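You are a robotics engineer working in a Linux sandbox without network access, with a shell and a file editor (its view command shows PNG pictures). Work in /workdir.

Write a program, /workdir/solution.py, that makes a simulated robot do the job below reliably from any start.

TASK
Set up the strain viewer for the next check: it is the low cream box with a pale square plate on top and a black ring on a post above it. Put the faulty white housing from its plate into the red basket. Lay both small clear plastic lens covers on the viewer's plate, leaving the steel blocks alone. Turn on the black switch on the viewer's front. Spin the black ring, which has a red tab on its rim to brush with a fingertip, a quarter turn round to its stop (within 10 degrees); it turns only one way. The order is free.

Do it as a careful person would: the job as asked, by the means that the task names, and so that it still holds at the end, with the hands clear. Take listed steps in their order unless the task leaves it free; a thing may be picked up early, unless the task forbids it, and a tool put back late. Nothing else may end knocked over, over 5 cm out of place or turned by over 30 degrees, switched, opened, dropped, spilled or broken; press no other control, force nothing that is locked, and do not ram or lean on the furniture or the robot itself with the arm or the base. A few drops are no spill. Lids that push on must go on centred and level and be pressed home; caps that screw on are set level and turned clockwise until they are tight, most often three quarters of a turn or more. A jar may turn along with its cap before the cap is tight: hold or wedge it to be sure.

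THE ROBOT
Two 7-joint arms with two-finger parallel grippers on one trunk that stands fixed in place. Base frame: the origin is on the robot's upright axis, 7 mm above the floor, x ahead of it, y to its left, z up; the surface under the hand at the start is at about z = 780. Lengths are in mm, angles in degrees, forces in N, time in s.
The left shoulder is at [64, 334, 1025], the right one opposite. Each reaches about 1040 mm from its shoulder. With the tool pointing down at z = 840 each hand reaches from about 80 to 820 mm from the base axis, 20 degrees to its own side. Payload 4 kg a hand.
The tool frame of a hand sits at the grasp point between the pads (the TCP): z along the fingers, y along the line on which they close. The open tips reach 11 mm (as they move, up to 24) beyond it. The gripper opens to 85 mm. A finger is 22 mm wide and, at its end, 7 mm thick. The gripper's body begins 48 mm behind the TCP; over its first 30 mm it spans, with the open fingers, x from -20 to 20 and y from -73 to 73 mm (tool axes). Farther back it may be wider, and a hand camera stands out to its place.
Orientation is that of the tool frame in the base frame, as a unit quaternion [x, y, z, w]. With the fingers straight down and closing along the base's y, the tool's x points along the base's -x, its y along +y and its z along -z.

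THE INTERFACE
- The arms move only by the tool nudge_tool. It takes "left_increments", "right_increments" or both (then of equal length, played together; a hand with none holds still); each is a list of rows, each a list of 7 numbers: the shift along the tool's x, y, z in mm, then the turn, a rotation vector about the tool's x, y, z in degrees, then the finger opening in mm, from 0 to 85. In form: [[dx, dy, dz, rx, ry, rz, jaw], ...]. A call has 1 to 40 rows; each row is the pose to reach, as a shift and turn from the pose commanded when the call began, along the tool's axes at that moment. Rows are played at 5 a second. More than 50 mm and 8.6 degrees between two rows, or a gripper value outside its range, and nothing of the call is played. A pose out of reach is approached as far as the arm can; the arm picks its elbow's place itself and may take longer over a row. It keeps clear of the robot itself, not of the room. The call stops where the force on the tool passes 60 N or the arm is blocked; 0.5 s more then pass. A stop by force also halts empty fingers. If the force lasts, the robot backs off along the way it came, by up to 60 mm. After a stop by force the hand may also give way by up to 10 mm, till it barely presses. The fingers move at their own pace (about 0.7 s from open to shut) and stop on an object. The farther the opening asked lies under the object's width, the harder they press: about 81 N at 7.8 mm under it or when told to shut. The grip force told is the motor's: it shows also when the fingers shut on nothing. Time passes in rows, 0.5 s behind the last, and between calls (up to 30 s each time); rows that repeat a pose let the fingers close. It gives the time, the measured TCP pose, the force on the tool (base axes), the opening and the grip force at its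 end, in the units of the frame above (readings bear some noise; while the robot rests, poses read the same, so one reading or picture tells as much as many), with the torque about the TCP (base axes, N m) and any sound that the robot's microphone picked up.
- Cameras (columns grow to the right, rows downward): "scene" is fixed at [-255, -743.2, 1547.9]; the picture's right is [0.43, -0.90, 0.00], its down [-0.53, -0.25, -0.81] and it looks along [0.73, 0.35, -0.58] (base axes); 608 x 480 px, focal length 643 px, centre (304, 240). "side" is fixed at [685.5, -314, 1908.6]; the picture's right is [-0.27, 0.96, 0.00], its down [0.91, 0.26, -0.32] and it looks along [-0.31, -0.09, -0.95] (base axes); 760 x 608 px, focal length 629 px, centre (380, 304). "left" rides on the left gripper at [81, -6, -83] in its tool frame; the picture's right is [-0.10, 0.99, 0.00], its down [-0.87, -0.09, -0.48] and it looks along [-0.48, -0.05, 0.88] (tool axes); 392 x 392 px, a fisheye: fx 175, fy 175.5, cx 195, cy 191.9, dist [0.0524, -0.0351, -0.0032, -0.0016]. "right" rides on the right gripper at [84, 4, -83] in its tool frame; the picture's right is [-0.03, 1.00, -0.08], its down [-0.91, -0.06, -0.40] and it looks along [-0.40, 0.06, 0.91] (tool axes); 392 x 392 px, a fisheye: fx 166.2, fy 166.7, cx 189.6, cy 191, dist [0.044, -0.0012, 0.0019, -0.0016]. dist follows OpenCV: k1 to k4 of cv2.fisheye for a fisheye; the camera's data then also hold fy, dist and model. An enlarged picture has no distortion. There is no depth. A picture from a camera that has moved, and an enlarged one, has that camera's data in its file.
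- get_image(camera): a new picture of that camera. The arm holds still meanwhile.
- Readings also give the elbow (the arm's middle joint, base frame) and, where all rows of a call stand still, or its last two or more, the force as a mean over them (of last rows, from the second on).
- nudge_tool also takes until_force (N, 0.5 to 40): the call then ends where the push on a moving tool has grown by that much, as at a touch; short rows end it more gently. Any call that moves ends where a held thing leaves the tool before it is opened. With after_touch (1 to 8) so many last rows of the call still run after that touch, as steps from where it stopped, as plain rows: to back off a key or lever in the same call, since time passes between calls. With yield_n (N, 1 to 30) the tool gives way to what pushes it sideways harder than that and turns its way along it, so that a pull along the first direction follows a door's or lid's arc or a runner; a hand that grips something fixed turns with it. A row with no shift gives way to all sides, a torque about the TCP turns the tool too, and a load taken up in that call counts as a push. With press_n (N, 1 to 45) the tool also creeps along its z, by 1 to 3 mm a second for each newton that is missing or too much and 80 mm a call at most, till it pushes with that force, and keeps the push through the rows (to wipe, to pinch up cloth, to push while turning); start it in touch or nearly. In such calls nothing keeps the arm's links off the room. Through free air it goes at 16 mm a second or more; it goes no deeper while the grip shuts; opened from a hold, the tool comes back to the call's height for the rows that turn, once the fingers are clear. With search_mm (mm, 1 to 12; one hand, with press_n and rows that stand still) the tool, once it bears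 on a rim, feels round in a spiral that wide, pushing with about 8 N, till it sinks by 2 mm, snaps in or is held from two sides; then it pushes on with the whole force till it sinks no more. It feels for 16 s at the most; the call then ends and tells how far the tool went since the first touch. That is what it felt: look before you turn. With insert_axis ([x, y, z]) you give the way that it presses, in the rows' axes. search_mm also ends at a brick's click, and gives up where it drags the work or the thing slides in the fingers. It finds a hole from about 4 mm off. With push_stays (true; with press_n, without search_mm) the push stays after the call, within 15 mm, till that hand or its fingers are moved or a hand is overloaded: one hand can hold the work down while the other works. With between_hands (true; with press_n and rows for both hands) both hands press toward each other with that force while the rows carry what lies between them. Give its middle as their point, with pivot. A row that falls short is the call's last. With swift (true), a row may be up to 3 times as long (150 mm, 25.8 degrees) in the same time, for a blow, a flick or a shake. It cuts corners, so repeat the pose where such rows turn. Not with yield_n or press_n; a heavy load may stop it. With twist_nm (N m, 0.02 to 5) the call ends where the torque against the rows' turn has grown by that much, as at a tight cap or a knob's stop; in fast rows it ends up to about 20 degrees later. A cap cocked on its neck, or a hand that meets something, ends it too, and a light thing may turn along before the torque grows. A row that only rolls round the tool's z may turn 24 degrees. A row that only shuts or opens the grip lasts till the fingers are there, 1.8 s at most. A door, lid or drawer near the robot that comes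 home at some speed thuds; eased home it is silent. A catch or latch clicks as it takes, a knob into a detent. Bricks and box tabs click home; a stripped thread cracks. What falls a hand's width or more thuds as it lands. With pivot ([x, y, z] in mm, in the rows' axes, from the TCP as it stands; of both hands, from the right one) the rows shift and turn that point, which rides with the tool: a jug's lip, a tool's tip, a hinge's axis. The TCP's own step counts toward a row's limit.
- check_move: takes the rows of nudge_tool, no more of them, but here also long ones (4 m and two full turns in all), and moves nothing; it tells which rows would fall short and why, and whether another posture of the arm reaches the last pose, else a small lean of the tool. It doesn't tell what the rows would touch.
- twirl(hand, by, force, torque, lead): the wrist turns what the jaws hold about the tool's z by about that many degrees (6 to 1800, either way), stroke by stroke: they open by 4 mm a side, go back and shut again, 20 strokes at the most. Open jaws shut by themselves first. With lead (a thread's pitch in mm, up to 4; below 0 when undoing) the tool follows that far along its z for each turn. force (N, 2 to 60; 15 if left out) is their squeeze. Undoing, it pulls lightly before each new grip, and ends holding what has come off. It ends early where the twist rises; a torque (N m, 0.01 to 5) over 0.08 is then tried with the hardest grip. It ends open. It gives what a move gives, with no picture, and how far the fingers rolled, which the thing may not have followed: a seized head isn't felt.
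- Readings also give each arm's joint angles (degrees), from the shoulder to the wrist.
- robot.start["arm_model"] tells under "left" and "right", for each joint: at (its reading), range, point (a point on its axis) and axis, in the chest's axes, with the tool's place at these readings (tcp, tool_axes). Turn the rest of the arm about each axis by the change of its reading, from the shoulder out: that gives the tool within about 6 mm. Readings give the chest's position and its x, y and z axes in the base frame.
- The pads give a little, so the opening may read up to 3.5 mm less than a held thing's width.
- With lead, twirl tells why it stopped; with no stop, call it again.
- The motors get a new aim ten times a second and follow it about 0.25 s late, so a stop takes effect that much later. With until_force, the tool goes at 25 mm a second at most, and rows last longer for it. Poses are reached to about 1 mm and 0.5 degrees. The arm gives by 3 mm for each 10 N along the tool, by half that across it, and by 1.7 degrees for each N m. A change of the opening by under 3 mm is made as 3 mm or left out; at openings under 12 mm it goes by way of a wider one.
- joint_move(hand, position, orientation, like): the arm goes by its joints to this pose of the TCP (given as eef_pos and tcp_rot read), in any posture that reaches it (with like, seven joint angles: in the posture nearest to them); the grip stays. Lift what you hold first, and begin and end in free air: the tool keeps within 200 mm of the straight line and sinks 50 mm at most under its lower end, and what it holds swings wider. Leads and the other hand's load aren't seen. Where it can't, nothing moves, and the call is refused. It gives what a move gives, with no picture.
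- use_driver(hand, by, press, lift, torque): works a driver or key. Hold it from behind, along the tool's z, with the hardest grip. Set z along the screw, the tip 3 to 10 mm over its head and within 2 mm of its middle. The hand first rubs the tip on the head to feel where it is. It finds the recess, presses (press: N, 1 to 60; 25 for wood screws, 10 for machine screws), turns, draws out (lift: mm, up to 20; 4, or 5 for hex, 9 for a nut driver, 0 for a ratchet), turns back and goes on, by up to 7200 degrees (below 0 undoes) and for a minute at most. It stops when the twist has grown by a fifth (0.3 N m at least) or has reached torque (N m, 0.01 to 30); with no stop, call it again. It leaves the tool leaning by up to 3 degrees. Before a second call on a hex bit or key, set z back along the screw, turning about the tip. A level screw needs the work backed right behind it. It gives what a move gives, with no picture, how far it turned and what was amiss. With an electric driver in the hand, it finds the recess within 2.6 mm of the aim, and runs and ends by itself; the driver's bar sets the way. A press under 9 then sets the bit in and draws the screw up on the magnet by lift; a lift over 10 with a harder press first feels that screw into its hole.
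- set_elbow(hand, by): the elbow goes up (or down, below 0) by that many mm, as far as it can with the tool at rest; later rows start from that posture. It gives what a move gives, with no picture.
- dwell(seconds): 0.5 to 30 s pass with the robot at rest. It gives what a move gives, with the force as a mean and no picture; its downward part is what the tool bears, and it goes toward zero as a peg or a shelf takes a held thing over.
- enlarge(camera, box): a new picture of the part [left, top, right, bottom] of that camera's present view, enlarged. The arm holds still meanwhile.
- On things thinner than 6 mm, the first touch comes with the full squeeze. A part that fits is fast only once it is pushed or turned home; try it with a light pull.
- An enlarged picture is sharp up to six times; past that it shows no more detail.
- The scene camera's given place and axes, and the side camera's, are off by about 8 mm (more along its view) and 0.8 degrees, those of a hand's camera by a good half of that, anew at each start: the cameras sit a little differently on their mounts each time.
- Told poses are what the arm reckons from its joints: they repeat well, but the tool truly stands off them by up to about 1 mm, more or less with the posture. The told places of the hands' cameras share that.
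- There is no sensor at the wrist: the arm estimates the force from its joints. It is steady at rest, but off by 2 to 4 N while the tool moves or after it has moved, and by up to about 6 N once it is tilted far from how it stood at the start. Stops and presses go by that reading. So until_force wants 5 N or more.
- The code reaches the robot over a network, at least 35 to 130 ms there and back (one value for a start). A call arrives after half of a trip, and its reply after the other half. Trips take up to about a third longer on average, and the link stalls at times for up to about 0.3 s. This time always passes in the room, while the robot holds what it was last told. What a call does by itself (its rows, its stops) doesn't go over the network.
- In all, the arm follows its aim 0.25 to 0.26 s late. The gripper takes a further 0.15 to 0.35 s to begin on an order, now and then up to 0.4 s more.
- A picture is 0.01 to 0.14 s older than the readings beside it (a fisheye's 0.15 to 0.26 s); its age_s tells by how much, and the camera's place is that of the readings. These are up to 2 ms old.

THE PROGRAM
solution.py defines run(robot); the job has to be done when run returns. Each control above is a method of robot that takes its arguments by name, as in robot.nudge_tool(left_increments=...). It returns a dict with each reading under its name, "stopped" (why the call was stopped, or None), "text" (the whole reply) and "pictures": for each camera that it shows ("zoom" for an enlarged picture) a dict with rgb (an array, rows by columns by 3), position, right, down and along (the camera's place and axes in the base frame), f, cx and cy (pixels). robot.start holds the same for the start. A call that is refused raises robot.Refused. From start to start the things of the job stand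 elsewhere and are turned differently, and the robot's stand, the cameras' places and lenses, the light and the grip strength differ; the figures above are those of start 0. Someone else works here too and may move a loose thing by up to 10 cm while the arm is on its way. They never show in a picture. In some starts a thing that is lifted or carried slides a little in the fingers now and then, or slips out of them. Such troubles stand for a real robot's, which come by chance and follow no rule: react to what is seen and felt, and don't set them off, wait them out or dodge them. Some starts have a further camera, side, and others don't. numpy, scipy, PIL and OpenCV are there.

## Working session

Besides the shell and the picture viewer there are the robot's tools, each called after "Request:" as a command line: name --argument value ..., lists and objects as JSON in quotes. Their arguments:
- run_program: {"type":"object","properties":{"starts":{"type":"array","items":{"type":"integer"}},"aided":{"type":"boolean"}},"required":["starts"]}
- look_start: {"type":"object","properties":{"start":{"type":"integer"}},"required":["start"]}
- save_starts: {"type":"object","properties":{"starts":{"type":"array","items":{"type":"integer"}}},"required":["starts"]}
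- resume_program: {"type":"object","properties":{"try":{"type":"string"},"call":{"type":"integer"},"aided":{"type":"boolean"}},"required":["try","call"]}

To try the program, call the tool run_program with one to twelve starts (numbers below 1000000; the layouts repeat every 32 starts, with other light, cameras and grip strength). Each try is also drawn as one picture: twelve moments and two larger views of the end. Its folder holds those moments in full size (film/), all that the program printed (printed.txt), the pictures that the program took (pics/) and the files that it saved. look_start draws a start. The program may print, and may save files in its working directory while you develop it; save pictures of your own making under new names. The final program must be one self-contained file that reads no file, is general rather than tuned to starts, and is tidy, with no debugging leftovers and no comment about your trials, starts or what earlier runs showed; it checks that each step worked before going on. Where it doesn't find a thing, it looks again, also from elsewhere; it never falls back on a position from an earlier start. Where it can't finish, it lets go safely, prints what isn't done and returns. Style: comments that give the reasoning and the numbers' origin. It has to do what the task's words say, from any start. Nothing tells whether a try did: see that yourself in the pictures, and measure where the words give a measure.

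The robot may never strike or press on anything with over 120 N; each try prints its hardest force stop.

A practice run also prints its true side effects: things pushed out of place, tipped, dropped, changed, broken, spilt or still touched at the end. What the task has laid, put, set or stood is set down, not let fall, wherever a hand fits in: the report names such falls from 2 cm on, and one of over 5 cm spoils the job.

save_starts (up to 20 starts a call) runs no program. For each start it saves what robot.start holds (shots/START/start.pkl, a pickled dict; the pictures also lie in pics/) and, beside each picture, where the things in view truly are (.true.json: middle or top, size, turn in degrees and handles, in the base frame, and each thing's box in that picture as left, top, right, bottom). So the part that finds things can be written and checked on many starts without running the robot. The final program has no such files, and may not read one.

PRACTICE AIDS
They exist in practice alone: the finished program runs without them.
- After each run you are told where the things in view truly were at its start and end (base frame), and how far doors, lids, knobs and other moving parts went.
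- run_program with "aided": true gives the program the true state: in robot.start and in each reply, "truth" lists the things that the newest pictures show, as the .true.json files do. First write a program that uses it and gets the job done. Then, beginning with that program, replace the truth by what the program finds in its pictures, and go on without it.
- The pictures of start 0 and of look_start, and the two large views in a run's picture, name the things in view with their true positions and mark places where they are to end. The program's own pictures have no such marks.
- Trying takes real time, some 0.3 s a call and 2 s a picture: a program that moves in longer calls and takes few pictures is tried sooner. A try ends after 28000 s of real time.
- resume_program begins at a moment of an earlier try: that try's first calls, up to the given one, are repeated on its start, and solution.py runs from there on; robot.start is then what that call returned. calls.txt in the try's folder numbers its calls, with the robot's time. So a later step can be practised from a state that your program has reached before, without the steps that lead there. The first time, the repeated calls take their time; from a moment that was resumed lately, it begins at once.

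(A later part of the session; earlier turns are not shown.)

```bash
cd /workdir/dev; cat src/80_job.py
```

```text
# ----------------------------------------------------------------------------------------------
# The job.
# ----------------------------------------------------------------------------------------------

SQUEEZE = 4.5     # mm asked under a thing's width: some 30 N, firm for light parts and far from the full 81 N
HARDEST_PUSH = 50.0     # N: a control may take 42, and the robot stops at 60

Transfer = namedtuple("Transfer", "cost grip takes")


class Job:
    def __init__(self, body, eyes):
        self.body, self.eyes, self.scene = body, eyes, eyes.scene
        self.arm = self.idle = None
        self.travel_gaps = (45, 32)     # roomy at first, while the viewer is only known to about 15 mm
        self.way_out = []               # tool poses that lead from the present stroke back to free air

    # ---- moving ----

    def planner(self, opening=None, load=NO_LOAD, target=None, without=None):
        room = self.scene.room(self.idle.outline(self.body.reading), target, without)
        return Planner(self.arm, room, self.body.jaw[self.arm] if opening is None else opening, load)

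    def travel(self, planner, options, toll=None):
        """Go to the beginning of the best option that a way leads to, and return that option."""
        arm = planner.arm
        here = self.body.joints(arm)
        ranked = []
        for option in sorted(options, key=lambda o: o.cost + 0.6 * np.abs(o.first - here).max()):
            if len(ranked) < 6 and all(np.abs(option.first - other.first).max() > 0.25 for other in ranked):
                ranked.append(option)
        for option, gap in itertools.product(ranked, self.travel_gaps[bool(toll):]):
            way = planner.route(here, option.first, gap, toll)
            if way:
                for start, goal in zip(way, way[1:]):
                    self.swing(planner, start, goal)
                return option
        raise Trouble("the arm finds no free way there")

    def swing(self, planner, start, goal):
        """One leg of a route. joint_move goes straight in joint space as long as the tool neither
        strays nor sinks much, so a leg that would is halved. So is one that it refuses, as it does
        close to things; the short piece that is left is made as a guarded glide."""
        arm, t, size = planner.arm, np.linspace(0, 1, 13)[:, None], np.degrees(np.abs(goal - start).max())
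        tools = arm.forward(start + t * (goal - start))[0]
        trail = tools[:, :3, 3]
        stray = np.linalg.norm(trail - trail[0] - t * (trail[-1] - trail[0]), axis=1).max()
        halve, stopped = stray > 120 or trail[[0, -1], 2].min() - trail[:, 2].min() > 30 or size > 95, None
        if not halve:
            try:
                stopped = self.body.go_to(arm, goal)
            except Refusal:
                halve = size > 10
                if not halve:
                    posture, reached = arm.follow(self.body.joints(arm)[None], tools[-1:])
                    if not reached[0] or planner.gaps(posture).min() < min(planner.gaps(goal).min(), 0) - 5:
                        raise
                    stopped = self.body.glide(arm, tools[4::4], 5, 2 * GUARD)
        if stopped:
            raise Trouble(f"the arm was stopped on its way ({stopped})")
        if halve:
            self.swing(planner, start, (start + goal) / 2)
            self.swing(planner, (start + goal) / 2, goal)

    def stroke(self, poses, step, guard):
        """Make a guarded stroke, and note the way back out. Returns how far from its end it stopped."""
        self.body.glide(self.arm, poses, step, guard)
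        apart = np.linalg.norm(np.array(poses)[:, :3, 3] - self.body.tool(self.arm)[:3, 3], axis=1)
        self.way_out = poses[max(apart.argmin() - 1, 0)::-1]
        return apart[-1]

    def back_out(self):
        """A slip ends a call too, so what is left of the way is tried again."""
        for _ in range(3):
            if not self.way_out or not self.body.glide(self.arm, self.way_out, 12):
                break
            apart = np.linalg.norm(np.array(self.way_out)[:, :3, 3] - self.body.tool(self.arm)[:3, 3], axis=1)
            self.way_out = self.way_out[apart.argmin():]
        self.way_out = []

    def open_to(self, opening):
        if abs(self.body.jaw[self.arm] - opening) > 2:
            self.body.set_jaw(self.arm, opening)

    def look_at(self, target, distances, elevations, earlier, must_see=None):
        """Bring the hand's camera to a view of the target that differs from the earlier ones
        (tool poses; this one is added) in direction and in the hand's attitude."""
        self.open_to(WIDE_OPEN)
        planner, strokes, seen = self.planner(), [], {}
        for stroke in look_strokes(self.arm, target, distances, elevations):
            eye, tool = stroke.note, stroke.poses[0]
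            if tuple(eye) not in seen:
                seen[tuple(eye)] = 1.0 if must_see is None else planner.room.open_to(eye, must_see).mean()
            alike = sum(np.exp(4 * (unit(eye - target) @ unit((old @ self.arm.camera)[:3, 3] - target) - 1))
                        + np.exp(-(degrees_apart(tool, old) / 75) ** 2) for old in earlier)
            strokes.append(stroke._replace(cost=stroke.cost + 3 * alike + 10 * (1 - seen[tuple(eye)])))
        self.travel(planner, planner.options(strokes, least=self.travel_gaps[-1] + 8, most=300))
        earlier.append(self.body.tool(self.arm))

    def park_idle_arm(self):
        """An idle hand that hangs over the work is drawn back to its own shoulder, out of the way
        of the other arm and of the cameras."""
        work, tool = self.scene.viewer.to_base([0, 150, 0]), self.body.tool(self.idle)
        if np.linalg.norm((tool[:3, 3] - work)[:2]) > 600:
            return
        room = self.scene.room(self.arm.outline(self.body.reading))
        planner, strokes = Planner(self.idle, room, self.body.jaw[self.idle]), []
        for angle, roll, rise in itertools.product(range(-60, 61, 20), (-45, 0, 45), (0, 60)):
            spot = [*(self.idle.shoulder + 320 * heading(angle))[:2], tool[2, 3] + rise]
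            near = max(800 - np.linalg.norm((spot - work)[:2]), 0)
            strokes.append(Stroke([pose(spin(EZ, roll) @ tool[:3, :3], spot)], near / 100, None))
        self.travel(planner, planner.options(strokes, least=30))

    # ---- finding ----

    def survey(self):
        """Find the viewer roughly, then measure it from three sides with the hand's camera. Those
        views also tell how the cameras truly sit, which brings their error down to about 1 mm."""
        scene = self.scene
        for arm, roll in [(None, 0), *itertools.product(self.body.arms[::-1], (50, -100))]:
            if arm:     # a hand may hide the viewer; going up is safe, and rolling sweeps its own camera round
                tool = self.body.tool(arm)
                self.body.glide(arm, [pose(spin(EZ, roll) @ tool[:3, :3], tool[:3, 3] + 60 * EZ)])
            if self.eyes.find_viewer():
                break
        else:
            raise Trouble("the strain viewer isn't in sight")
        self.arm, self.idle = sorted(self.body.arms, key=lambda a: np.linalg.norm(a.shoulder - scene.viewer.foot))
        self.eyes.work_with(self.arm)
        self.attempt("draw back the idle arm", self.park_idle_arm)
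        looks, good = [], 0
        while good < 3:
            if len(looks) == 7:
                raise Trouble("the strain viewer can't be measured")
            self.look_at(scene.viewer.to_base([0, 0, 140]), (430, 520), (25, 40, 55), looks)
            good += self.eyes.measure_viewer()
            self.eyes.keep_bench_views()
        self.travel_gaps = (40, 22, 12)
        self.eyes.search()

    def locate(self, thing):
        """Look at a thing from close by. If it isn't where it was, look round that place from other
        sides, and then all over the bench."""
        looks = []
        for _ in range(3 if thing.place else 0):
            around = thing.place.to_base(corners(thing.kind.size * [-0.8, -0.8, 0.5], thing.kind.size * [0.8, 0.8, 1]))
            distance = 190 + thing.kind.size[0] + 60 * bool(looks)
            self.look_at(thing.place.foot, (distance, distance + 70, distance + 160), (45, 58, 72), looks, around)
            if self.eyes.find_near(thing):
                return
        for x, y in ((0, 0), (0, 280), (60, -190), (280, 250), (280, -30), (-180, 80)) * 2:
            target = self.scene.viewer.to_base([x, y, PLATE_TOP if x == y == 0 else 0])
            self.look_at(target, (330, 420), (45, 58, 72, 85), looks, target + corners((-90, -90, 10), (90, 90, 20)))
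            if self.eyes.find_anywhere(thing):
                return
        raise Trouble(f"the {thing.kind.name} isn't to be found")

    # ---- taking and putting ----

    def take_options(self, thing, grip):
        planner = self.planner(grip.opening, grip.load, target=thing)
        return planner.options(list(landings(grip, thing.place)), self.scene.support(thing.place))

    def put_options(self, thing, grip, spots):
        planner = self.planner(grip.opening, grip.load, without=thing)
        strokes = [stroke for spot, cost in spots for stroke in landings(grip, spot, cost)]
        return planner.options(strokes, self.scene.support(spots[0][0]), most=30)

    def plan_transfer(self, thing, spots):
        """The grip that best serves both ends, or None. Each way to take the thing is priced with
        the best way to put it down after that."""
        takes = [(grip, self.take_options(thing, grip)) for grip in grips(thing.kind, thing.place.scale)]
        transfers = []
        for grip, options in sorted((t for t in takes if t[1]), key=lambda t: t[0].cost + t[1][0].cost):
            puts = self.put_options(thing, grip, spots) if spots else []
            if puts:
                postures, costs = np.array([p.first for p in puts]), np.array([p.cost for p in puts])
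                options = [o._replace(cost=o.cost + (costs + 1.5 * np.abs(postures - o.first).max(1)).min())
                           for o in options]
                transfers.append(Transfer(grip.cost + min(o.cost for o in options), grip, options))
            if len(transfers) == 6:
                break
        return min(transfers, key=lambda t: t.cost, default=None)

    def holding(self):
        """Empty fingers reach the opening asked; on a thing they stay some 3 mm wider."""
        return self.body.width(self.arm) > self.body.jaw[self.arm] + 1.2

    def take(self, thing, transfer, trusting):
        """A thing may have been moved while the arm was on its way, so it is looked for again from
        the stroke's beginning. With trusting, only a sighting elsewhere counts against going on."""
        grip, planned = transfer.grip, thing.place
        self.open_to(grip.opening)
        option = self.travel(self.planner(target=thing), transfer.takes)
        if not self.eyes.confirm(thing) and not trusting:
            raise Trouble(f"the {thing.kind.name} isn't seen where it was")
        change = thing.place.level @ np.linalg.inv(planned.level)
        if np.linalg.norm(thing.place.foot - planned.foot) > 5 or degrees_apart(change, np.eye(4)) > 6:
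            raise Trouble(f"the {thing.kind.name} has been moved")
        poses = [shifted(p, thing.place.foot - planned.foot) for p in option.stroke.poses]
        if self.stroke(poses, 5, GUARD) > 4:
            raise Trouble(f"the hand met something on its way to the {thing.kind.name}")
        self.body.set_jaw(self.arm, grip.width - SQUEEZE)
        if not self.holding():
            raise Trouble(f"the fingers missed the {thing.kind.name}")
        self.back_out()

    def carry_toll(self, tools, end_tools):
        """A load is kept low and well over the bench, where a fall would do least harm."""
        spot = self.scene.viewer.to_model(tools[:, :3, 3])[:, :2]
        outside = np.maximum(np.array(BENCH[:2]) + 60 - spot, 0).max(1)
        return outside / 8 + np.maximum(tools[:, 2, 3] - end_tools[:, 2, 3].max(), 0) / 40

    def put(self, thing, grip, spots, still_there):
        """Carry the thing to one of spots() and lower it till it touches. still_there() tells, at
        the last moment, whether the place for it is as it was planned."""
        for _ in range(4):
            if not self.holding():
                raise Trouble(f"the {thing.kind.name} slipped out of the fingers")
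            planner = self.planner(grip.width, grip.load, without=thing)
            option = self.travel(planner, self.put_options(thing, grip, spots()), self.carry_toll)
            if still_there():
                break
        else:
            raise Trouble(f"the place for the {thing.kind.name} can't be made out")
        # The arm gives 2.4 mm before the guard trips; the rest of the 5 mm allows for the cameras' error.
        *approach, end = option.stroke.poses
        self.stroke([*approach, shifted(end, -5 * EZ)], 4, GUARD)
        off = self.body.tool(self.arm)[:3, 3] - end[:3, 3]
        if self.holding() and (np.linalg.norm(off[:2]) > 8 or off[2] > 10):
            raise Trouble(f"the {thing.kind.name} met something on its way down")
        self.let_go(thing, grip)

    def let_go(self, thing, grip):
        """Open, note where the thing must be now, and leave."""
        frame = self.body.tool(self.arm) @ np.linalg.inv(grip.tool)
        yaw = np.degrees(np.arctan2(frame[1, 0], frame[0, 0]))
        thing.moved_to(self.scene.resting(Place(*frame[:3, 3], yaw, thing.place.scale)))
        self.body.set_jaw(self.arm, grip.opening)
        self.back_out()

    def carry(self, thing, transfer, spots, still_there, trusting):
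        """Whatever goes wrong, this ends with an empty hand in free air if that can be done safely."""
        grip = transfer.grip
        try:
            self.take(thing, transfer, trusting)
        except Trouble:
            self.open_to(grip.opening)
            self.back_out()
            raise
        taken_from = thing.place
        try:
            self.put(thing, grip, spots, still_there)
        except Trouble:
            if self.holding():
                self.back_out()
                self.put(thing, grip, lambda: [(taken_from, 0.0)], lambda: True)
            else:
                self.let_go(thing, grip)
            raise

    def push_free(self, thing):
        """Slide a thing that no grip fits to a place where one does."""
        place = thing.place
        for distance, skew, side in itertools.product((30, 55, 90), (0, -20, 20), (0, 90, 180, 270)):
            steps = [place.moved(t * distance * heading(place.yaw + side + skew)) for t in (0.3, 0.65, 1)]
            if not all(self.scene.is_free(thing, step, 3) for step in steps):
                continue
            planner = self.planner(0, target=thing)
            options = planner.options(list(push_strokes(thing.kind, place, side, skew, distance)),
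                                      (*self.scene.support(place), "target"))
            thing.place = steps[-1]
            fitting = options and sum(bool(self.take_options(thing, grip)) for grip in grips(thing.kind, place.scale))
            thing.place = place
            if fitting and fitting >= 6:
                self.open_to(0)
                poses = self.travel(planner, options).stroke.poses
                if self.eyes.confirm(thing) and np.linalg.norm(thing.place.foot - place.foot) > 5:
                    raise Trouble(f"the {thing.kind.name} has been moved")
                if self.stroke(poses[:-2], 4, GUARD) < 4:
                    self.way_out = poses[-2:]
                thing.moved_to(steps[-1])
                self.back_out()
                return
        raise Trouble(f"the hand can't get at the {thing.kind.name}")

    def bring(self, thing, arrived, spots, still_there=lambda: True):
        """Get a thing to its place, and see it there. If no one grip serves both ends, it is put
        down in the open and taken anew; if no grip fits at all, it is first slid clear."""
        last_seen = None
        for _ in range(8):
            self.locate(thing)
            if arrived(thing.place):
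                return
            # Seen twice at one place, it is there, even if the flat view from the grip doesn't show it.
            trusting = last_seen is not None and np.linalg.norm(thing.place.foot - last_seen) < 3
            last_seen = thing.place.foot
            try:
                transfer = self.plan_transfer(thing, spots())
                if transfer:
                    self.carry(thing, transfer, spots, still_there, trusting)
                    continue
                in_the_open = self.scene.open_spots(thing)
                transfer = self.plan_transfer(thing, in_the_open)
                if transfer:
                    self.carry(thing, transfer, lambda: in_the_open, lambda: True, trusting)
                else:
                    self.push_free(thing)
            except Trouble as trouble:
                if self.holding():
                    raise
                print(f"Trying again: {trouble}.")
        raise Trouble(f"the {thing.kind.name} didn't get there in eight tries")

    # ---- the steps ----

    def bin_housing(self):
        scene = self.scene

        def basket_unmoved():
            before = scene.basket.place
            if not self.eyes.confirm(scene.basket):
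                return False
            return np.abs(scene.basket.place.to_base(100 * EX) - before.to_base(100 * EX)).max() < 5

        if not scene.basket.place or not self.eyes.confirm(scene.basket):
            self.locate(scene.basket)
        self.bring(scene.housing, scene.in_basket, scene.basket_spots, basket_unmoved)

    def lay_cover(self, cover):
        self.bring(cover, self.scene.on_plate, self.scene.plate_spots)

    def press_along(self, poses):
        """Follow an arc whose last two poses lie at and beyond a stop. A control may be stiff, and the
        arm and the finger give, so the aim is put ahead by as much as the pad lags until it gets on.
        The stop is felt as a push clearly harder than any on the way."""
        body, arm = self.body, self.arm
        goals, at_rest = np.array(poses)[:, :3, 3], body.force(arm)
        index, lead, hardest = 0, np.zeros(3), 0.0
        for _ in range(80):
            stopped = body.glide(arm, [shifted(poses[index], lead)], 4)
            push, tool = at_rest - body.force(arm), body.tool(arm)
            if index < len(poses) - 2:
                hardest = max(hardest, np.linalg.norm(push))
            if stopped or np.linalg.norm(push) > min(GUARD + 1.2 * hardest, HARDEST_PUSH):
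                return
            pad = tool[:3, 3] - (body.width(arm) - body.jaw[arm]) * np.sign(push @ tool[:3, 1]) * tool[:3, 1]
            apart = np.linalg.norm(goals - pad, axis=1)
            if apart[index] > 2.2 and apart.argmin() <= index:
                lead += min(apart[index], 3.0) * unit(goals[index] - pad)
                continue
            index = max(index, apart.argmin()) + 1
            if index == len(poses):
                return
            # Only the level part of the push is kept; an upward one would lift the finger off.
            way = unit((goals[index] - goals[index - 1]) * [1, 1, 0])
            lead = way * max((body.aim[arm][:3, 3] - pad) @ way, 0)

    def work_control(self, read_turn, strokes, opening, touching):
        """Push the switch or the ring round until it is seen at its stop, at 90 degrees. A stroke aims
        a little beyond the stop, and further at each try."""
        for beyond in (0, 6, 12, 18):
            turn = read_turn()
            if turn > 85:
                return
            self.open_to(opening)
            planner = self.planner()
            poses = self.travel(planner, planner.options(list(strokes(turn, beyond)), touching)).stroke.poses
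            if self.stroke(poses[:2], 5, GUARD) < 4:
                self.way_out = poses[-2:]
                self.press_along(poses[2:-2])
                # Where it got stuck, the finger leaves from there.
                short = self.body.tool(self.arm)[:3, 3] - poses[-3][:3, 3]
                self.way_out = [shifted(p, short) for p in poses[-2:]]
            self.back_out()
        if read_turn() < 82:
            raise Trouble("it doesn't get to its stop")

    def see_turn(self, read, target, distances, elevations):
        """A control's turn as seen from here, or else from places with a better view."""
        looks = []
        while (turn := read()) is None:
            if len(looks) == 4:
                raise Trouble("it can't be made out")
            self.look_at(target, distances, elevations, looks, target)
        return turn

    def switch_on(self):
        viewer = self.scene.viewer
        in_front = viewer.to_base(SWITCH_HUB - 25 * EX)
        self.work_control(lambda: self.see_turn(self.eyes.switch_turn, in_front, (230, 300), (25, 40, 55)),
                          lambda turn, beyond: switch_strokes(viewer, turn, 25 + beyond), SWITCH_OPENING, ("switch",))

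    def spin_ring(self):
        viewer = self.scene.viewer
        above = viewer.to_base([0, 0, TAB_TOP])
        self.work_control(lambda: self.see_turn(self.eyes.ring_turn, above, (250, 320), (35, 50, 65)),
                          lambda turn, beyond: ring_strokes(viewer, turn, 5 + beyond / 2), 0, ("tab",))

    def withdraw(self):
        """Leave the hand high and back from the viewer."""
        self.look_at(self.scene.viewer.to_base([0, 0, 140]), (480, 560), (40, 55), [])

    def attempt(self, what, step):
        try:
            step()
            return True
        except Trouble as trouble:
            print(f"Could not {what}: {trouble}.")
            self.back_out()
            return False

    def run(self):
        """The housing leaves the plate first, to make room. The lamp comes after the covers, since
        they are found by their look on the unlit plate."""
        first, second = self.scene.covers
        steps = {"put the faulty housing into the basket": self.bin_housing,
                 "lay one lens cover on the plate": lambda: self.lay_cover(first),
                 "lay the other lens cover on the plate": lambda: self.lay_cover(second),
                 "turn on the switch": self.switch_on,
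                 "spin the ring to its stop": self.spin_ring}
        undone = list(steps)
        if self.attempt("survey the bench", self.survey):
            undone = [what for what in undone if not self.attempt(what, steps[what])]
            self.attempt("draw back the hand", self.withdraw)
        print("Not done: " + "; ".join(undone) + "." if undone else "The strain viewer is set up.")
```

```bash
cd /workdir/dev; cat src/20_arm.py src/40_plan.py
```

```text
# ----------------------------------------------------------------------------------------------
# The arm: kinematics from robot.start["arm_model"], and its outline as spheres.
# ----------------------------------------------------------------------------------------------

PAD_HALF = 11.0       # half of a finger's 22 mm
WIDE_OPEN = 85.0
# The whole hand and wrist in a few generous spheres: rows of x, y, z, radius in the tool frame.
HAND_BULK = np.array([(0, 0, -15, 65), (0, 0, -70, 75), (40, 0, -130, 80), (0, 0, -220, 50), (0, 0, -300, 65)], float)


def tip_reach(opening):
    """How far the tips stand beyond the TCP. The fingers swing on 57 mm links, which gives the
    stated 11 mm when open and 24 mm when shut."""
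    return np.sqrt(57.15 ** 2 - (opening / 2 - 5.5) ** 2) - 32.5


def finger_spheres(opening):
    """The pads and their backing, true to size."""
    tip, y = tip_reach(opening), opening / 2
    one = [(x, y + 3.5, tip - back, 3.5) for x in (-8, 8) for back in (3, 12, 22, 33)]
    one += [(0, y + 3.5, tip - 3, 3.5)] + [(0, y + 7, tip - back, 7) for back in (11, 22, 33)]
    return np.vstack([one, np.array(one) * [1, -1, 1, 1]])


def body_spheres(opening, camera):
    """The rest of the hand, read off pictures of it and made about 2 mm too large."""
    tip, y = tip_reach(opening), opening / 2
    outer, crank = np.array([y + 25, tip - 51]), np.array([56 + opening / 12, -63 - opening / 3.6])
    side = [(x, y + 7.5, tip - 46, 9) for x in (-8, 8)]                                   # knuckles
    side += [(x, *(outer + t * (crank - outer)), 10) for x in (-6, 6) for t in (0, 0.5, 1)]  # outer links
    side += [(0, y / 2 + 10, tip / 2 - 63, 20), (0, 22, -82, 22)]                         # palm
    side += [(*(26 * heading(a))[:2], -113, 15) for a in (22, 67, 113, 158)]              # the body's rim
    side += [(-46, 14, z, 11) for z in (-90, -112)]                 # box on the side away from the camera
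    side += [(x, y, -151, 16) for x, y in ((42, 35), (62, 35), (62, 12))]    # white module behind the camera
    middle = [(0, 0, z, 40) for z in range(-130, -221, -18)] + [(-40, 0, -101, 16), (55, 0, -115, 12)]
    cube = apply(camera, list(itertools.product((-7, 7), (-7, 7), (-23, -9))))     # 26 mm, behind the lens
    return np.vstack([side, np.array(side) * [1, -1, 1, 1], middle, np.column_stack([cube, np.full(8, 9.5)])])


class Arm:
    """Joint angles are in radians here; every method works on many postures at once."""

    def __init__(self, hand, start):
        model = start["arm_model"][hand]
        chest = pose(np.transpose(start["chest axes"]), start["chest position"])
        self.hand = hand
        self.at = np.radians(model["at"])
        self.low, self.high = np.radians(model["range"]).T
        self.points = apply(chest, model["point"])
        self.axes = unit(np.array(model["axis"]) @ chest[:3, :3].T)
        tool_axes = Rotation.from_matrix(np.transpose(model["tool_axes"])).as_matrix()
        self.tool = chest @ pose(tool_axes, model["tcp"])
        # With all joints at zero the arm stands straight up and its axes lie along z and y in turn.
        tool, points, axes = (a[0] for a in self.forward(np.zeros(7)))
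        self.signs = np.sign(axes[:, 1] + axes[:, 2])
        self.zero_axes = tool[:3, :3]
        self.shoulder = np.array([*points[0, :2], points[1, 2]])
        self.upper, self.fore, self.wrist = np.diff([*points[1::2, 2], tool[2, 3]])
        self.camera = np.linalg.inv(self.read_pose(start)) @ told_pose(start["pictures"][hand])

    def read_pose(self, reading):
        axes = Rotation.from_quat(reading[self.hand + "_tcp_rot"]).as_matrix()
        return pose(axes, reading[self.hand + "_eef_pos"])

    def read_joints(self, reading):
        return np.radians(reading[self.hand + "_joint angles"])

    def forward(self, q):
        """The tool's pose, and each joint's point and axis."""
        q = np.atleast_2d(q) - self.at
        points, axes = np.empty((2, len(q), 7, 3))
        turned, shift = np.tile(np.eye(3), (len(q), 1, 1)), np.zeros((len(q), 3))
        for i in range(7):
            points[:, i], axes[:, i] = turned @ self.points[i] + shift, turned @ self.axes[i]
            k, angle = np.cross(np.eye(3), self.axes[i]), q[:, i, None, None]
            turned = turned @ (np.eye(3) + np.sin(angle) * k + (1 - np.cos(angle)) * (k @ k))
            shift = points[:, i] - turned @ self.points[i]
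        return pose(turned, shift) @ self.tool, points, axes

    def follow(self, q, goals, rounds=4):
        """The postures that reach the goals with the least joint motion, and whether they do.
        Turns are weighed by the hand's length, 300 mm."""
        for round_ in range(rounds + 1):
            tool, points, axes = self.forward(q)
            turn = np.cross(tool[:, :3, :3], goals[:, :3, :3], axis=1).sum(2) / 2
            error = np.hstack([goals[:, :3, 3] - tool[:, :3, 3], 300 * turn])
            if round_ == rounds:
                return q, np.linalg.norm(error, axis=1) < 2.0
            effect = np.concatenate([np.cross(axes, tool[:, None, :3, 3] - points), 300 * axes], axis=2)
            normal = effect.transpose(0, 2, 1) @ effect + 25 * np.eye(6)
            q = q + np.clip((effect @ np.linalg.solve(normal, error[..., None]))[..., 0], -0.5, 0.5)

    def slack(self, q):
        """Degrees left to the nearest joint limit."""
        return np.degrees(np.minimum(q - self.low, self.high - q).min(-1))

    def wrist_offset(self, goals):
        return goals[..., :3, 3] - self.wrist * goals[..., :3, 2] - self.shoulder

    def may_reach(self, goals):
        """The elbow's limit of 145 degrees keeps the wrist some 245 mm from the shoulder."""
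        distance = np.linalg.norm(self.wrist_offset(goals), axis=-1)
        return (distance > 250) & (distance < self.upper + self.fore - 3)

    def postures(self, goals):
        """All ways to reach each goal: the elbow swung round in steps, the shoulder and the wrist
        flipped or not. The closed form leaves out the links' small offsets; follow() adds them."""
        swings = np.radians(np.arange(-90, 91, 22.5))
        index = np.repeat(np.arange(len(goals)), len(swings))
        swing = np.tile(swings, len(goals))[:, None]
        offset = self.wrist_offset(goals[index])
        distance, way = np.linalg.norm(offset, axis=1, keepdims=True), unit(offset)
        along = (distance ** 2 + self.upper ** 2 - self.fore ** 2) / (2 * distance)
        up = unit(EZ - way * way[:, 2:])
        out = np.cos(swing) * up + np.sin(swing) * np.cross(way, up)
        elbow = way * along + out * np.sqrt(np.maximum(self.upper ** 2 - along ** 2, 1))
        upper, fore = unit(elbow), unit(offset - elbow)
        hinge = unit(np.cross(upper, fore)) * self.signs[3]
        bend = np.arccos(np.clip((upper * fore).sum(1), -1, 1)) * self.signs[3]

        def ball_joint(m):
            angles = np.column_stack([np.arctan2(m[:, 1, 2], m[:, 0, 2]), np.arccos(np.clip(m[:, 2, 2], -1, 1)),
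                                      np.arctan2(m[:, 2, 1], -m[:, 2, 0])])
            return angles, angles * [1, -1, 1] + [np.pi, 0, np.pi]

        shoulders = ball_joint(np.stack([np.cross(hinge, upper), hinge, upper], axis=2))
        to_fore = np.stack([np.cross(hinge, fore), hinge, fore], axis=1)
        wrists = ball_joint(to_fore @ goals[index, :3, :3] @ self.zero_axes.T)
        q = np.vstack([np.column_stack([s, bend, w]) for s in shoulders for w in wrists]) * self.signs
        q, index = (q + np.pi) % (2 * np.pi) - np.pi, np.tile(index, 4)
        inside = self.slack(q) > 0
        return q[inside], index[inside]

    def link_spheres(self, tool, points, axes):
        """Centres and radii along the upper arm, the forearm and the wrist. The links are 90 mm
        thick, more at the hinges; the radii allow for an elbow that picks its own place."""
        shoulder, elbow, wrist = points[:, 1], points[:, 3], points[:, 5]
        spheres = [(shoulder + t * (elbow - shoulder), 62) for t in (0.2, 0.4, 0.6, 0.8)]
        spheres += [(elbow + side * axes[:, 3], 70) for side in (-30, 30)]
        spheres += [(elbow + t * (wrist - elbow), 60) for t in (0.22, 0.42, 0.62, 0.82)]
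        spheres += [(wrist + side * axes[:, 5], 55) for side in (-25, 25)]
        spheres += [(wrist + ahead * tool[:, :3, 2], radius) for ahead, radius in ((35, 60), (65, 50))]
        return np.stack([s[0] for s in spheres], axis=1), np.array([s[1] for s in spheres], float)

    def outline(self, reading, hand=HAND_BULK):
        """The whole arm as it stands, as rows of x, y, z, radius in the base frame."""
        hand = np.column_stack([apply(self.read_pose(reading), hand[:, :3]), hand[:, 3]])
        centres, radii = self.link_spheres(*self.forward(self.read_joints(reading)))
        column = [(*(self.shoulder - down * EZ), 65) for down in (0, 80, 160, 240)]
        return np.vstack([column, np.column_stack([centres[0], radii]), hand])


# ----------------------------------------------------------------------------------------------
# Planning: clearances, postures for a stroke of the tool, and ways through free air.
# ----------------------------------------------------------------------------------------------

NO_LOAD = np.zeros((0, 4))
WORK_GAP = 1.5       # least gap during a slow stroke, over the 2 mm in the hand's outline

# A stroke is a short row of tool poses that begins in free air. cost ranks it among its rivals;
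# note carries what the step needs to know about it.
Stroke = namedtuple("Stroke", "poses cost note")
Option = namedtuple("Option", "stroke first last cost")     # with the postures at its two ends


class Room:
    """Upright blocks with rounded edges, and the idle arm."""

    def __init__(self, groups, idle_arm):
        rows, self.names = [], []
        for place, blocks in groups + [(Place(0, 0, 0, 0, 1), STAND)]:
            for name, low, high, radius in blocks:
                low, high = np.array(low, float), np.array(high, float)
                half = place.scale * ((high - low) / 2 - [radius, radius, 0])
                rows.append([*place.to_base((low + high) / 2), *heading(place.yaw)[:2], *half, place.scale * radius])
                self.names.append(name)
        for x, y, z, radius in idle_arm:
            rows.append([x, y, z, 1, 0, 0, 0, radius + 20, radius + 20])
            self.names.append("idle arm")
        self.rows = np.array(rows, np.float32)

    @staticmethod
    def distances(points, rows):
        x, y, z, cos, sin, half_x, half_y, half_z, radius = rows.T
        points = points.astype(np.float32)
        dx, dy = points[:, :1] - x, points[:, 1:2] - y

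        def corner(a, b):
            return np.sqrt(np.maximum(a, 0) ** 2 + np.maximum(b, 0) ** 2) + np.minimum(np.maximum(a, b), 0)

        flat = corner(np.abs(cos * dx + sin * dy) - half_x, np.abs(cos * dy - sin * dx) - half_y) - radius
        return corner(flat, np.abs(points[:, 2:] - z) - half_z)

    def gap(self, centres, radii, touching=()):
        """For each set of spheres, the least gap to the blocks not named in touching, up to 60 mm.
        A block that is far from a ball round all the spheres is left out, for speed."""
        rows = self.rows[[name not in touching for name in self.names]]
        out = np.full(len(centres), 60.0)
        for i in range(0, len(centres), 64):
            part = centres[i:i + 64]
            middle = part.mean(1)
            size = (np.linalg.norm(part - middle[:, None], axis=2) + radii).max()
            near = rows[self.distances(middle, rows).min(0) < size + 60]
            if len(near):
                gaps = self.distances(part.reshape(-1, 3), near).min(1).reshape(len(part), -1) - radii
                out[i:i + 64] = np.minimum(gaps.min(1), 60.0)
        return out

    def open_to(self, eye, points):
        """Which of the points can be seen from the eye. Rays are tested every 12 mm over the 700 mm
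        next to the points; beyond that they have left everything that is tall."""
        points = np.atleast_2d(points)
        length = np.linalg.norm(eye - points, axis=1)[:, None, None]
        rays = points[:, None] + unit(eye - points)[:, None] * np.minimum(np.arange(15, 700, 12)[:, None], length)
        return self.gap(rays, np.zeros(1), ("stand", "thing", "target")) > 0


def carried(tools, spheres):
    return spheres[:, :3] @ tools[:, :3, :3].transpose(0, 2, 1) + tools[:, None, :3, 3]


class Planner:
    """Plans for one arm with a given opening and load (spheres in the tool frame)."""

    def __init__(self, arm, room, opening, load=NO_LOAD):
        self.arm, self.room, self.load = arm, room, load
        self.fingers, self.body = finger_spheres(opening), body_spheres(opening, arm.camera)

    def hand_gaps(self, tools, touching=(), loaded=True):
        """The gaps of the fingers with the load, and of the hand's body. The fingers and the load may
        come up to the blocks named in touching. The block named target is the load before it is taken."""
        tips = self.room.gap(carried(tools, self.fingers), self.fingers[:, 3], touching)
        if loaded and len(self.load):
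            tips = np.minimum(tips, self.room.gap(carried(tools, self.load), self.load[:, 3], (*touching, "target")))
        return tips, self.room.gap(carried(tools, self.body), self.body[:, 3])

    def arm_gaps(self, q):
        """The links against the room, and the hand against the arm's own upper arm and column."""
        tools, points, axes = self.arm.forward(q)
        gaps = [self.room.gap(*self.arm.link_spheres(tools, points, axes))]
        hand, shoulder = carried(tools, HAND_BULK), points[:, None, 1]
        for link in (points[:, None, 3] - shoulder, -285 * EZ):
            along = np.clip(((hand - shoulder) * link).sum(-1) / (link * link).sum(-1), 0, 1)
            apart = np.linalg.norm(hand - shoulder - along[..., None] * link, axis=2) - HAND_BULK[:, 3] - 75
            gaps.append(apart.min(1))
        return gaps

    def gaps(self, q):
        """For each posture: the fingers with the load, the hand's body, and the three of arm_gaps."""
        return np.column_stack([*self.hand_gaps(self.arm.forward(q)[0]), *self.arm_gaps(q)])

    def options(self, strokes, touching=(), least=WORK_GAP, most=60):
        """The postures in which the best strokes can be made, cheapest first. Narrow gaps, joints
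        near their limits and joints that have to race all add to a stroke's own cost."""
        strokes = [s for s in strokes if self.arm.may_reach(np.array(s.poses)).all()]
        if not strokes:
            return []
        poses = np.array([s.poses for s in strokes])
        # At the last pose a load rests where it lies or is to lie, so its own gap doesn't count.
        gaps = np.array([self.hand_gaps(poses[:, i], touching if i else (), i == 0 or i < poses.shape[1] - 1)
                         for i in range(poses.shape[1])])
        gaps = np.vstack([gaps.min(0), gaps[0].min(0) - 6])     # tips, body, and the beginning in free air
        cost = np.array([s.cost for s in strokes]) + np.array([6, 12, 8]) @ (1 / (np.maximum(gaps, 0) + 2))
        chosen = np.array([i for i in np.argsort(cost) if gaps[:, i].min() >= least][:most], int)
        if not len(chosen):
            return []
        q, index = self.arm.postures(poses[chosen, 0])
        index, trail = chosen[index], np.zeros((len(q), 0, 7))
        for i in range(poses.shape[1]):
            q, reached = self.arm.follow(q, poses[index, i])
            good = reached & (self.arm.slack(q) > 3)
            q, index, trail = q[good], index[good], np.concatenate([trail, q[:, None]], axis=1)[good]
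        if not len(q):
            return []
        checked = trail[:, sorted({*range(0, trail.shape[1], 2), trail.shape[1] - 1})]
        arm_gap = np.min(self.arm_gaps(checked.reshape(-1, 7)), axis=0).reshape(len(q), -1).min(1)
        race = np.degrees(np.abs(np.diff(trail, axis=1)).max(axis=(1, 2), initial=0))
        cost = cost[index] + 12 / (np.maximum(arm_gap, 0) + 4) + 12 / self.arm.slack(trail).min(1) + (race / 25) ** 2
        return [Option(strokes[index[i]], trail[i, 0], trail[i, -1], cost[i])
                for i in np.argsort(cost) if arm_gap[i] >= least and race[i] < 45]

    def route(self, start, goal, wanted, toll=None):
        """Postures from start to goal with straight legs in joint space that keep the wanted gap, or None.
        Way points are drawn round the straight line, ever wider. toll(tools) prices tool poses."""
        ends = np.array([start, goal])
        end_gaps, end_tools = self.gaps(ends), self.arm.forward(ends)[0]

        def price(a, b, samples):
            t = np.linspace(0, 1, samples)[None, :, None]
            a, b = np.broadcast_arrays(np.atleast_2d(a), np.atleast_2d(b))
            q = (a[:, None] * (1 - t) + b[:, None] * t).reshape(-1, 7)
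            # Near an end that is itself closer to something, the gap only has to grow.
            away = np.degrees(np.abs(q[:, None] - ends).max(2))
            need = np.minimum((end_gaps - 3 + wanted * away[..., None] / 40).min(1), wanted)
            cost = np.where((self.gaps(q) >= need).all(1), 1.0, np.inf)
            if toll:
                cost += toll(self.arm.forward(q)[0], end_tools)
            length = np.abs(b - a).max(1) + 0.3 * np.linalg.norm(b - a, axis=1) + 0.01
            return cost.reshape(len(a), -1).mean(1) * length

        def exact_price(way):
            # 1.2 degrees between samples are at most 20 mm at the hand.
            return sum(price(a, b, int(np.degrees(np.abs(b - a).max()) / 1.2) + 3)[0] for a, b in zip(way, way[1:]))

        direct = exact_price(ends)
        if np.isfinite(direct) and not toll:
            return [start, goal]
        draw = np.random.default_rng(0)
        for spread in (0.15, 0.3, 0.45, 0.6, 0.8, 1.0):
            t = np.clip(draw.uniform(-0.2, 1.2, (400, 1)), 0, 1)
            via = start * (1 - t) + goal * t + draw.normal(0, spread, (400, 7)) * draw.uniform(0.3, 1.2, (400, 1))
            via = via[self.arm.slack(via) > 5]
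            via = via[self.gaps(via).min(1) >= wanted][:120]
            if not len(via):
                continue
            out, home = price(start, via, 14), price(via, goal, 14)
            ways = [(direct, [])] + [(out[i] + home[i] + 0.3, [via[i]]) for i in range(len(via))]
            guess = out[:, None] + home[None] + 1.5 * np.abs(via[:, None] - via[None]).max(2)
            best = np.argsort(guess, axis=None)[:120]
            i, j = np.unravel_index(best[np.isfinite(guess.ravel()[best])], guess.shape)
            if len(i):
                ways += zip(out[i] + price(via[i], via[j], 14) + home[j] + 0.6, map(list, zip(via[i], via[j])))
            for cost, between in sorted(ways, key=lambda w: w[0])[:15]:
                if np.isfinite(cost) and np.isfinite(exact_price([start, *between, goal])):
                    return [start, *between, goal]
        return [start, goal] if np.isfinite(direct) else None
```

```bash
cd /workdir/dev; cat aided.py; echo ------; cat fake.py; echo ------; cat t2.py; echo -----; cat logs.py; echo ----; cat truths.py; echo; cat mont.py
```

```text
import pickle, time
class AidedEyes:
    """truth-fed stand-in that also takes the pictures the real one would"""
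    def __init__(self, robot, body, collect=True):
        self.robot,self.body,self.scene=robot,body,Scene(); self.collect=collect
        arms={a.hand:a for a in body.arms}
        self.cams={n:Camera(n,p,arms.get(n)) for n,p in robot.start['pictures'].items()}
        self.T={t['name']:t for t in robot.start['truth']}; self.log=[]
        s=self.scene; self.names={s.housing:'faulty housing',s.basket:'reject basket',s.covers[0]:'sample lens cover',s.covers[1]:'dull lens cover'}
    def shoot(self,cam,pts,label,need=0.01):
        c=self.cams[cam]
        if not self.collect: return
        if c.pixels(self.body.reading,np.vstack([pts,pts.mean(0)]))[1].mean()<need: return
        box=c.box(self.body.reading,pts)
        try: r=self.robot.enlarge(camera=cam,box=box)
        except self.robot.Refused as e: print('refused',cam,box,e); return
        self.T.update({t['name']:t for t in r['truth']})
        self.log.append(dict(cam=cam,label=label,box=box,T=dict(self.T),fresh=[t['name'] for t in r['truth']],reading={k:v for k,v in self.body.reading.items() if k not in('pictures','truth','text','arm_model')},pic={k:v for k,v in r['pictures']['zoom'].items() if k!='rgb'}))
    def find_viewer(self):
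        T=self.T; s=T['reject basket']['size'][0]/236; st=T['strain viewer stage']
        self.scene.viewer=Place(*st['top'][:2],st['top'][2]-92*s,st['yaw']+90,s); return True
    def work_with(self,arm): self.hand=arm.hand; self.n=0
    def measure_viewer(self):
        pts=self.scene.viewer.to_base(np.vstack([corners((-135,-135,0),(175,135,20)),corners((-85,-80,280),(145,80,335))]))
        for c in(self.hand,'scene'): self.shoot(c,pts,'viewer')
        return True
    def keep_bench_views(self):
        self.n+=1
        for c in [self.hand]+['scene']*(self.n==1):
            for x,y in itertools.product((-165,15,195,375),(-200,0,200,400)):
                self.shoot(c,self.scene.viewer.to_base(corners((x-125,y-135,0),(x+125,y+135,20))),('tile',self.n,x,y),.3)
        for t in self.names: self.around(t,'far')
    def around(self,t,label,m=25):
        p=self.true(t); h=t.kind.size/2+m
        for c in(self.hand,'scene'): self.shoot(c,p.to_base(corners((-h[0],-h[1],0),(h[0],h[1],t.kind.size[2]))),(label,self.names[t]),.4)
    def true(self,t):
        d=self.T[self.names[t]]; return Place(*d['centre'][:2],d['foot_top_z'][0],d['yaw'],self.scene.viewer.scale)
    def refresh(self,t):
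        p=self.true(t)
        for c in('side','scene'):
            if c in self.cams and self.collect:
                self.shoot(c,p.foot+corners((-170,-170,-20),(170,170,40)),('wide',self.names[t]))
                if self.log and self.names[t] in self.log[-1]['fresh']: break
        q=self.true(t)
        if np.linalg.norm(q.foot-p.foot)>3 and np.linalg.norm(q.foot-t.place.foot)>3: print('  TRUTH',self.body.reading['time'],self.names[t],np.round(self.scene.viewer.to_model(q.foot)),round(q.yaw),'tilt',self.T[self.names[t]].get('tilt'),'expected off',t.place and np.round(q.foot-t.place.foot))
    def search(self):
        for t in self.names: t.place=self.true(t)
    def find_near(self,t,label='near'):
        self.refresh(t); self.around(t,label)
        if label=='near' and t.kind is not BASKET: self.around(t,'nearwide',110)
        t.place=self.true(t); return True
    find_anywhere=find_near
    def confirm(self,t): return self.find_near(t,'confirm')
    def switch_turn(self):
        for c in(self.hand,'scene','side'): self.shoot(c,self.scene.viewer.to_base(corners((-140,-80,20),(-90,40,85))),'switch',.5)
        if not self.fresh('strain viewer switch'): return None
        return self.T['strain viewer switch']['now']
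    def fresh(self,n): return not self.collect or any(n in e['fresh'] and e['cam']==self.hand for e in self.log[-3:] if e['reading']['time']==self.body.reading['time'])
    def ring_turn(self):
        for c in(self.hand,'scene','side'): self.shoot(c,self.scene.viewer.to_base(corners((-85,-80,275),(75,80,330))),'ring',.5)
        if not self.fresh('strain viewer filter ring'): return None
        self.scene.ring_turn=self.T['strain viewer filter ring']['now']; return self.scene.ring_turn
def trace(job):
    body=job.body; send=body.send
    def logged(c,**a):
        try: r=send(c,**a)
        except Refusal as e: print('  refused',c,body.reading['time']); raise
        R=body.reading; H=a.get('hand') or [k for k in a if 'incr' in k][0].split('_')[0]
        dq=np.abs(np.array(a['like'])-R[H+'_joint angles']).max() if 'like' in a else 0
        snd=[l for l in R['text'].split('\n') if 'sound' in l or 'out of reach' in l]
        F=np.linalg.norm(R[H+'_ft_force'])
        if (r and 'as was asked' not in r) or dq>8 or snd or F>9: print('  !',c,R['time'],r and r[:110],'F',R[H+'_ft_force'],'w',R[H+'_width'],'dq',round(dq),snd)
        return r
    body.send=logged
    pt=job.plan_transfer
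    def plan(t,spots):
        t0=time.time(); r=pt(t,spots); print('  plan',body.reading['time'],t.kind.name,r and (round(float(r.cost),1),r.grip.lean,r.grip.tilt,'up' if r.grip.tool[2,0]>0 else 'dn'),f'{time.time()-t0:.0f}s'); return r
    job.plan_transfer=plan
def run(robot):
    body=Body(robot); eyes=AidedEyes(robot,body); job=Job(body,eyes); trace(job)
    put=job.put; lg=job.let_go
    def inhand(t,grip,label):
        eyes.shoot(eyes.hand,apply(body.tool(job.arm)@np.linalg.inv(grip.tool),corners((-50,-45,-15),(50,45,35))),(label,eyes.names[t],grip.tool))
        d=eyes.T[eyes.names[t]]; e=apply(body.tool(job.arm)@np.linalg.inv(grip.tool),[0,0,t.kind.size[2]/2*t.place.scale])
        if np.linalg.norm(d['centre']-e)>3: print('  inhand',label,t.kind.name,np.round(d['centre']-e),d['tilt'],body.width(job.arm))
    def put2(t,grip,spots,st):
        inhand(t,grip,'lifted'); return put(t,grip,spots,lambda:(inhand(t,grip,'carried'),st())[1])
    job.put=put2
    try: job.run()
    finally: pickle.dump(eyes.log,open('log.pkl','wb'))
------
"""kinematic stand-in for the robot, to test the planning offline"""
import sys,copy,time
from truths import truth,start
exec(open('lib.py').read()); exec(open('aided.py').read())
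class Fake:
    class Refused(Exception): pass
    def __init__(s,n):
        s.start=start(n); s.T=truth(n); s.start['truth']=list(s.T.values()); s.arms={h:Arm(h,s.start) for h in('left','right')}
        s.q={h:a.read_joints(s.start) for h,a in s.arms.items()}; s.w=dict(left=85,right=85); s.t=0; s.held=None
    def reply(s):
        r=dict(stopped=None,text='',time=round(s.t))
        for h,a in s.arms.items():
            P=a.forward(s.q[h])[0][0]; r.update({h+'_eef_pos':P[:3,3],h+'_tcp_rot':Rotation.from_matrix(P[:3,:3]).as_quat(),h+'_joint angles':np.degrees(s.q[h]),h+'_width':s.w[h],h+'_ft_force':[0,0,0]})
        return r
    def joint_move(s,hand,position,orientation,like):
        s.t+=.8+np.abs(np.degrees(s.q[hand])-like).max()/20; s.q[hand]=np.radians(like); return s.reply()
    def nudge_tool(s,until_force=None,**k):
        (key,rows),=k.items(); h=key.split('_')[0]; a=s.arms[h]; P=a.forward(s.q[h])[0][0]; s.t+=.5+.2*len(rows)
        for r in rows:
            G=P@pose(Rotation.from_rotvec(r[3:6],degrees=True).as_matrix(),r[:3]); q,ok=a.follow(s.q[h][None],G[None]); s.q[h]=q[0]
            if not ok[0] or a.slack(q)[0]<0: print('  FAKE: out of reach')
        s.w[h]=r[6]; return s.reply()
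def fake_run(n,seed=None):
    R=Fake(n); body=Body(R); eyes=AidedEyes(R,body,False); job=Job(body,eyes); trace(job); sc=eyes.scene
    def settruth(t,p): eyes.T[eyes.names[t]].update(centre=[p.x,p.y,0],foot_top_z=[p.z,0],yaw=p.yaw)
    if seed is not None:
        rg=np.random.default_rng(seed); eyes.find_viewer(); eyes.search()
        for t in (sc.housing,*sc.covers):
            for _ in range(50):
                p=t.place.moved(rg.uniform(30,100)*heading(rg.uniform(0,360)))._replace(yaw=rg.uniform(-180,180))
                if sc.is_free(t,p,8): t.place=p; settruth(t,p); break
    for t in eyes.names:
        def mv(p,t=t): t.place=p; settruth(t,p)
        t.moved_to=mv
    job.holding=lambda: R.held is not None
    sj=body.set_jaw
    def set_jaw(arm,o):
        R.held=1 if job.way_out and o<body.jaw[arm] and o>0 else None
        return sj(arm,o)
    body.set_jaw=set_jaw
    eyes.find_viewer(); eyes.search(); print('LAYOUT',n,seed,[(np.round(sc.viewer.to_model(t.place.foot)[:2]).tolist(),round(t.place.yaw-sc.viewer.yaw)) for t in eyes.names])
    wc=job.work_control
    def work(read,strokes,opening,touch,guard):
        def st(a,b):
            eyes.T['strain viewer switch' if opening else 'strain viewer filter ring']['now']=90; return strokes(a,b)
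        return wc(read,st,opening,touch,guard)
    job.work_control=work
    t0=time.time(); job.run(); print('  sim',round(R.t),'cpu',round(time.time()-t0),flush=True)
if __name__=='__main__':
    for a in sys.argv[1:]:
        fake_run(*map(int,a.split(':')))
------
from fake import *
R=Fake(7); body=Body(R); eyes=AidedEyes(R,body,False); job=Job(body,eyes); sc=eyes.scene; job.survey(); t=sc.covers[1]; place=t.place; arm=job.arm
room=sc.room(target=t)
def worst(c,r,touch=()):
    D=room.distances(c.reshape(-1,3),room.rows)-np.tile(r,len(c))[:,None]; D[:,[n in touch for n in room.names]]=99
    i,j=np.unravel_index(D.argmin(),D.shape); return round(float(D.min()),1),room.names[j]

pl=job.planner(0,target=t); size=place.scale*t.kind.size; out=[]
ahead=heading(place.yaw+90)
for skew in (-10,-20):
  way=heading(place.yaw+90+skew)
  for off in (0,6):
   behind=place.foot-way*size[1]/2/(way@ahead)+off*heading(place.yaw)
   for lean,tilt,roll in itertools.product(range(90,140,5),(35,43,52,60),range(0,360,30)):
    z=-leaning(lean+sc.viewer.yaw,tilt)
    touch=fingertip_at(behind,ahead,z,1,place.z+3.5,place.z+12)
    touch=touch@pose(spin(EZ,roll),[0,0,0])
    P=np.array([shifted(touch,d*way) for d in (-5,25,50,80)])
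    if not arm.may_reach(P).all(): continue
    a=worst(carried(P,pl.fingers),pl.fingers[:,3],('bench','target')); b=worst(carried(P,pl.body),pl.body[:,3],('target',))
    out.append((min(a[0]+5,b[0]),a,b,skew,off,lean,tilt,roll))
for o in sorted(out)[-25:]: print(o)
print(sc.viewer)
-----
import pickle,glob,cv2,numpy as np
def load_log(run):
    d=f'/workdir/runs/{run}'; L=pickle.load(open(d+'/log.pkl','rb')); F=sorted(glob.glob(d+'/pics/*_zoom.png'),key=lambda f:int(f.split('/')[-1].split('_')[0]))
    assert len(L)==len(F),(len(L),len(F))
    for e,f in zip(L,F): e['file']=f; e['tag']=e['label'] if isinstance(e['label'],str) else e['label'][0]
    return L
def pic(e): return dict(e['pic'],rgb=cv2.imread(e['file'])[:,:,::-1].copy())
----
import json,glob,pickle,os
import numpy as np
def truth(s):
    T={}
    for f in glob.glob(f'/workdir/shots/{s}/pics/*.true.json'):
        for t in json.load(open(f))['things']:
            T[t['name']]=t
    return T
def start(s): return pickle.load(open(f'/workdir/shots/{s}/start.pkl','rb'))
if __name__=='__main__':
  I=lambda v: ','.join(str(int(round(x))) for x in np.atleast_1d(v))
  names=set()
  for s in range(40):
    T=truth(s); d=start(s); P=d['pictures']; names|=set(T)
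    st=T['strain viewer stage']; o=np.array(st['top']); sw=T['strain viewer switch']; rg=T['strain viewer filter ring']; h=T['faulty housing']
    a=np.radians(st['yaw']+90); R=np.array([[np.cos(a),np.sin(a),0],[-np.sin(a),np.cos(a),0],[0,0,1]])
    L=lambda p:I(R@(np.array(p)-o))
    print(s,'S' if 'side' in P else '-', 'st',I(o),I(st['size'][0]),I(st['yaw']+90),'|sw',L(sw['pivot']),L(sw['handles'][0]),sw['now'],I(sw['shut_open']),'|rg',L(rg['pivot']),L(rg['handles'][0]),rg['now'],I(rg['axis'][2]),I(rg['shut_open']),'|h',L(h['centre']),I(h['size']),I(h['yaw']-st['yaw']-90))
  print(names)
  for s in range(40):
    T=truth(s); d=start(s); P=d['pictures']
    print(s,'L',I(d['left_eef_pos']),'R',I(d['right_eef_pos']),'cam',I(P['scene']['position']),*[f"|{n[:4]} {I(T[n]['centre'])} {I(T[n]['size'])} {I(T[n]['yaw'])} {T[n]['tilt']}" if n in T else '|none' for n in ('reject basket','sample lens cover','dull lens cover')])

import cv2,sys,numpy as np
def mont(files,out,cols,w=None,labels=None):
    ims=[cv2.imread(f) if isinstance(f,str) else f for f in files]
    if w: ims=[cv2.resize(i,(w,int(i.shape[0]*w/i.shape[1])),interpolation=cv2.INTER_AREA if w<i.shape[1] else cv2.INTER_CUBIC) for i in ims]
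    H=max(i.shape[0] for i in ims); W=max(i.shape[1] for i in ims)
    rows=(len(ims)+cols-1)//cols
    o=np.zeros((rows*H,cols*W,3),np.uint8)
    for k,i in enumerate(ims):
        i=i.copy()
        if i.ndim==2: i=cv2.cvtColor(i,cv2.COLOR_GRAY2BGR)
        if labels: cv2.putText(i,str(labels[k]),(4,16),0,0.55,(0,255,255),2)
        o[k//cols*H:k//cols*H+i.shape[0],k%cols*W:k%cols*W+i.shape[1]]=i
    cv2.imwrite(out,o)
```

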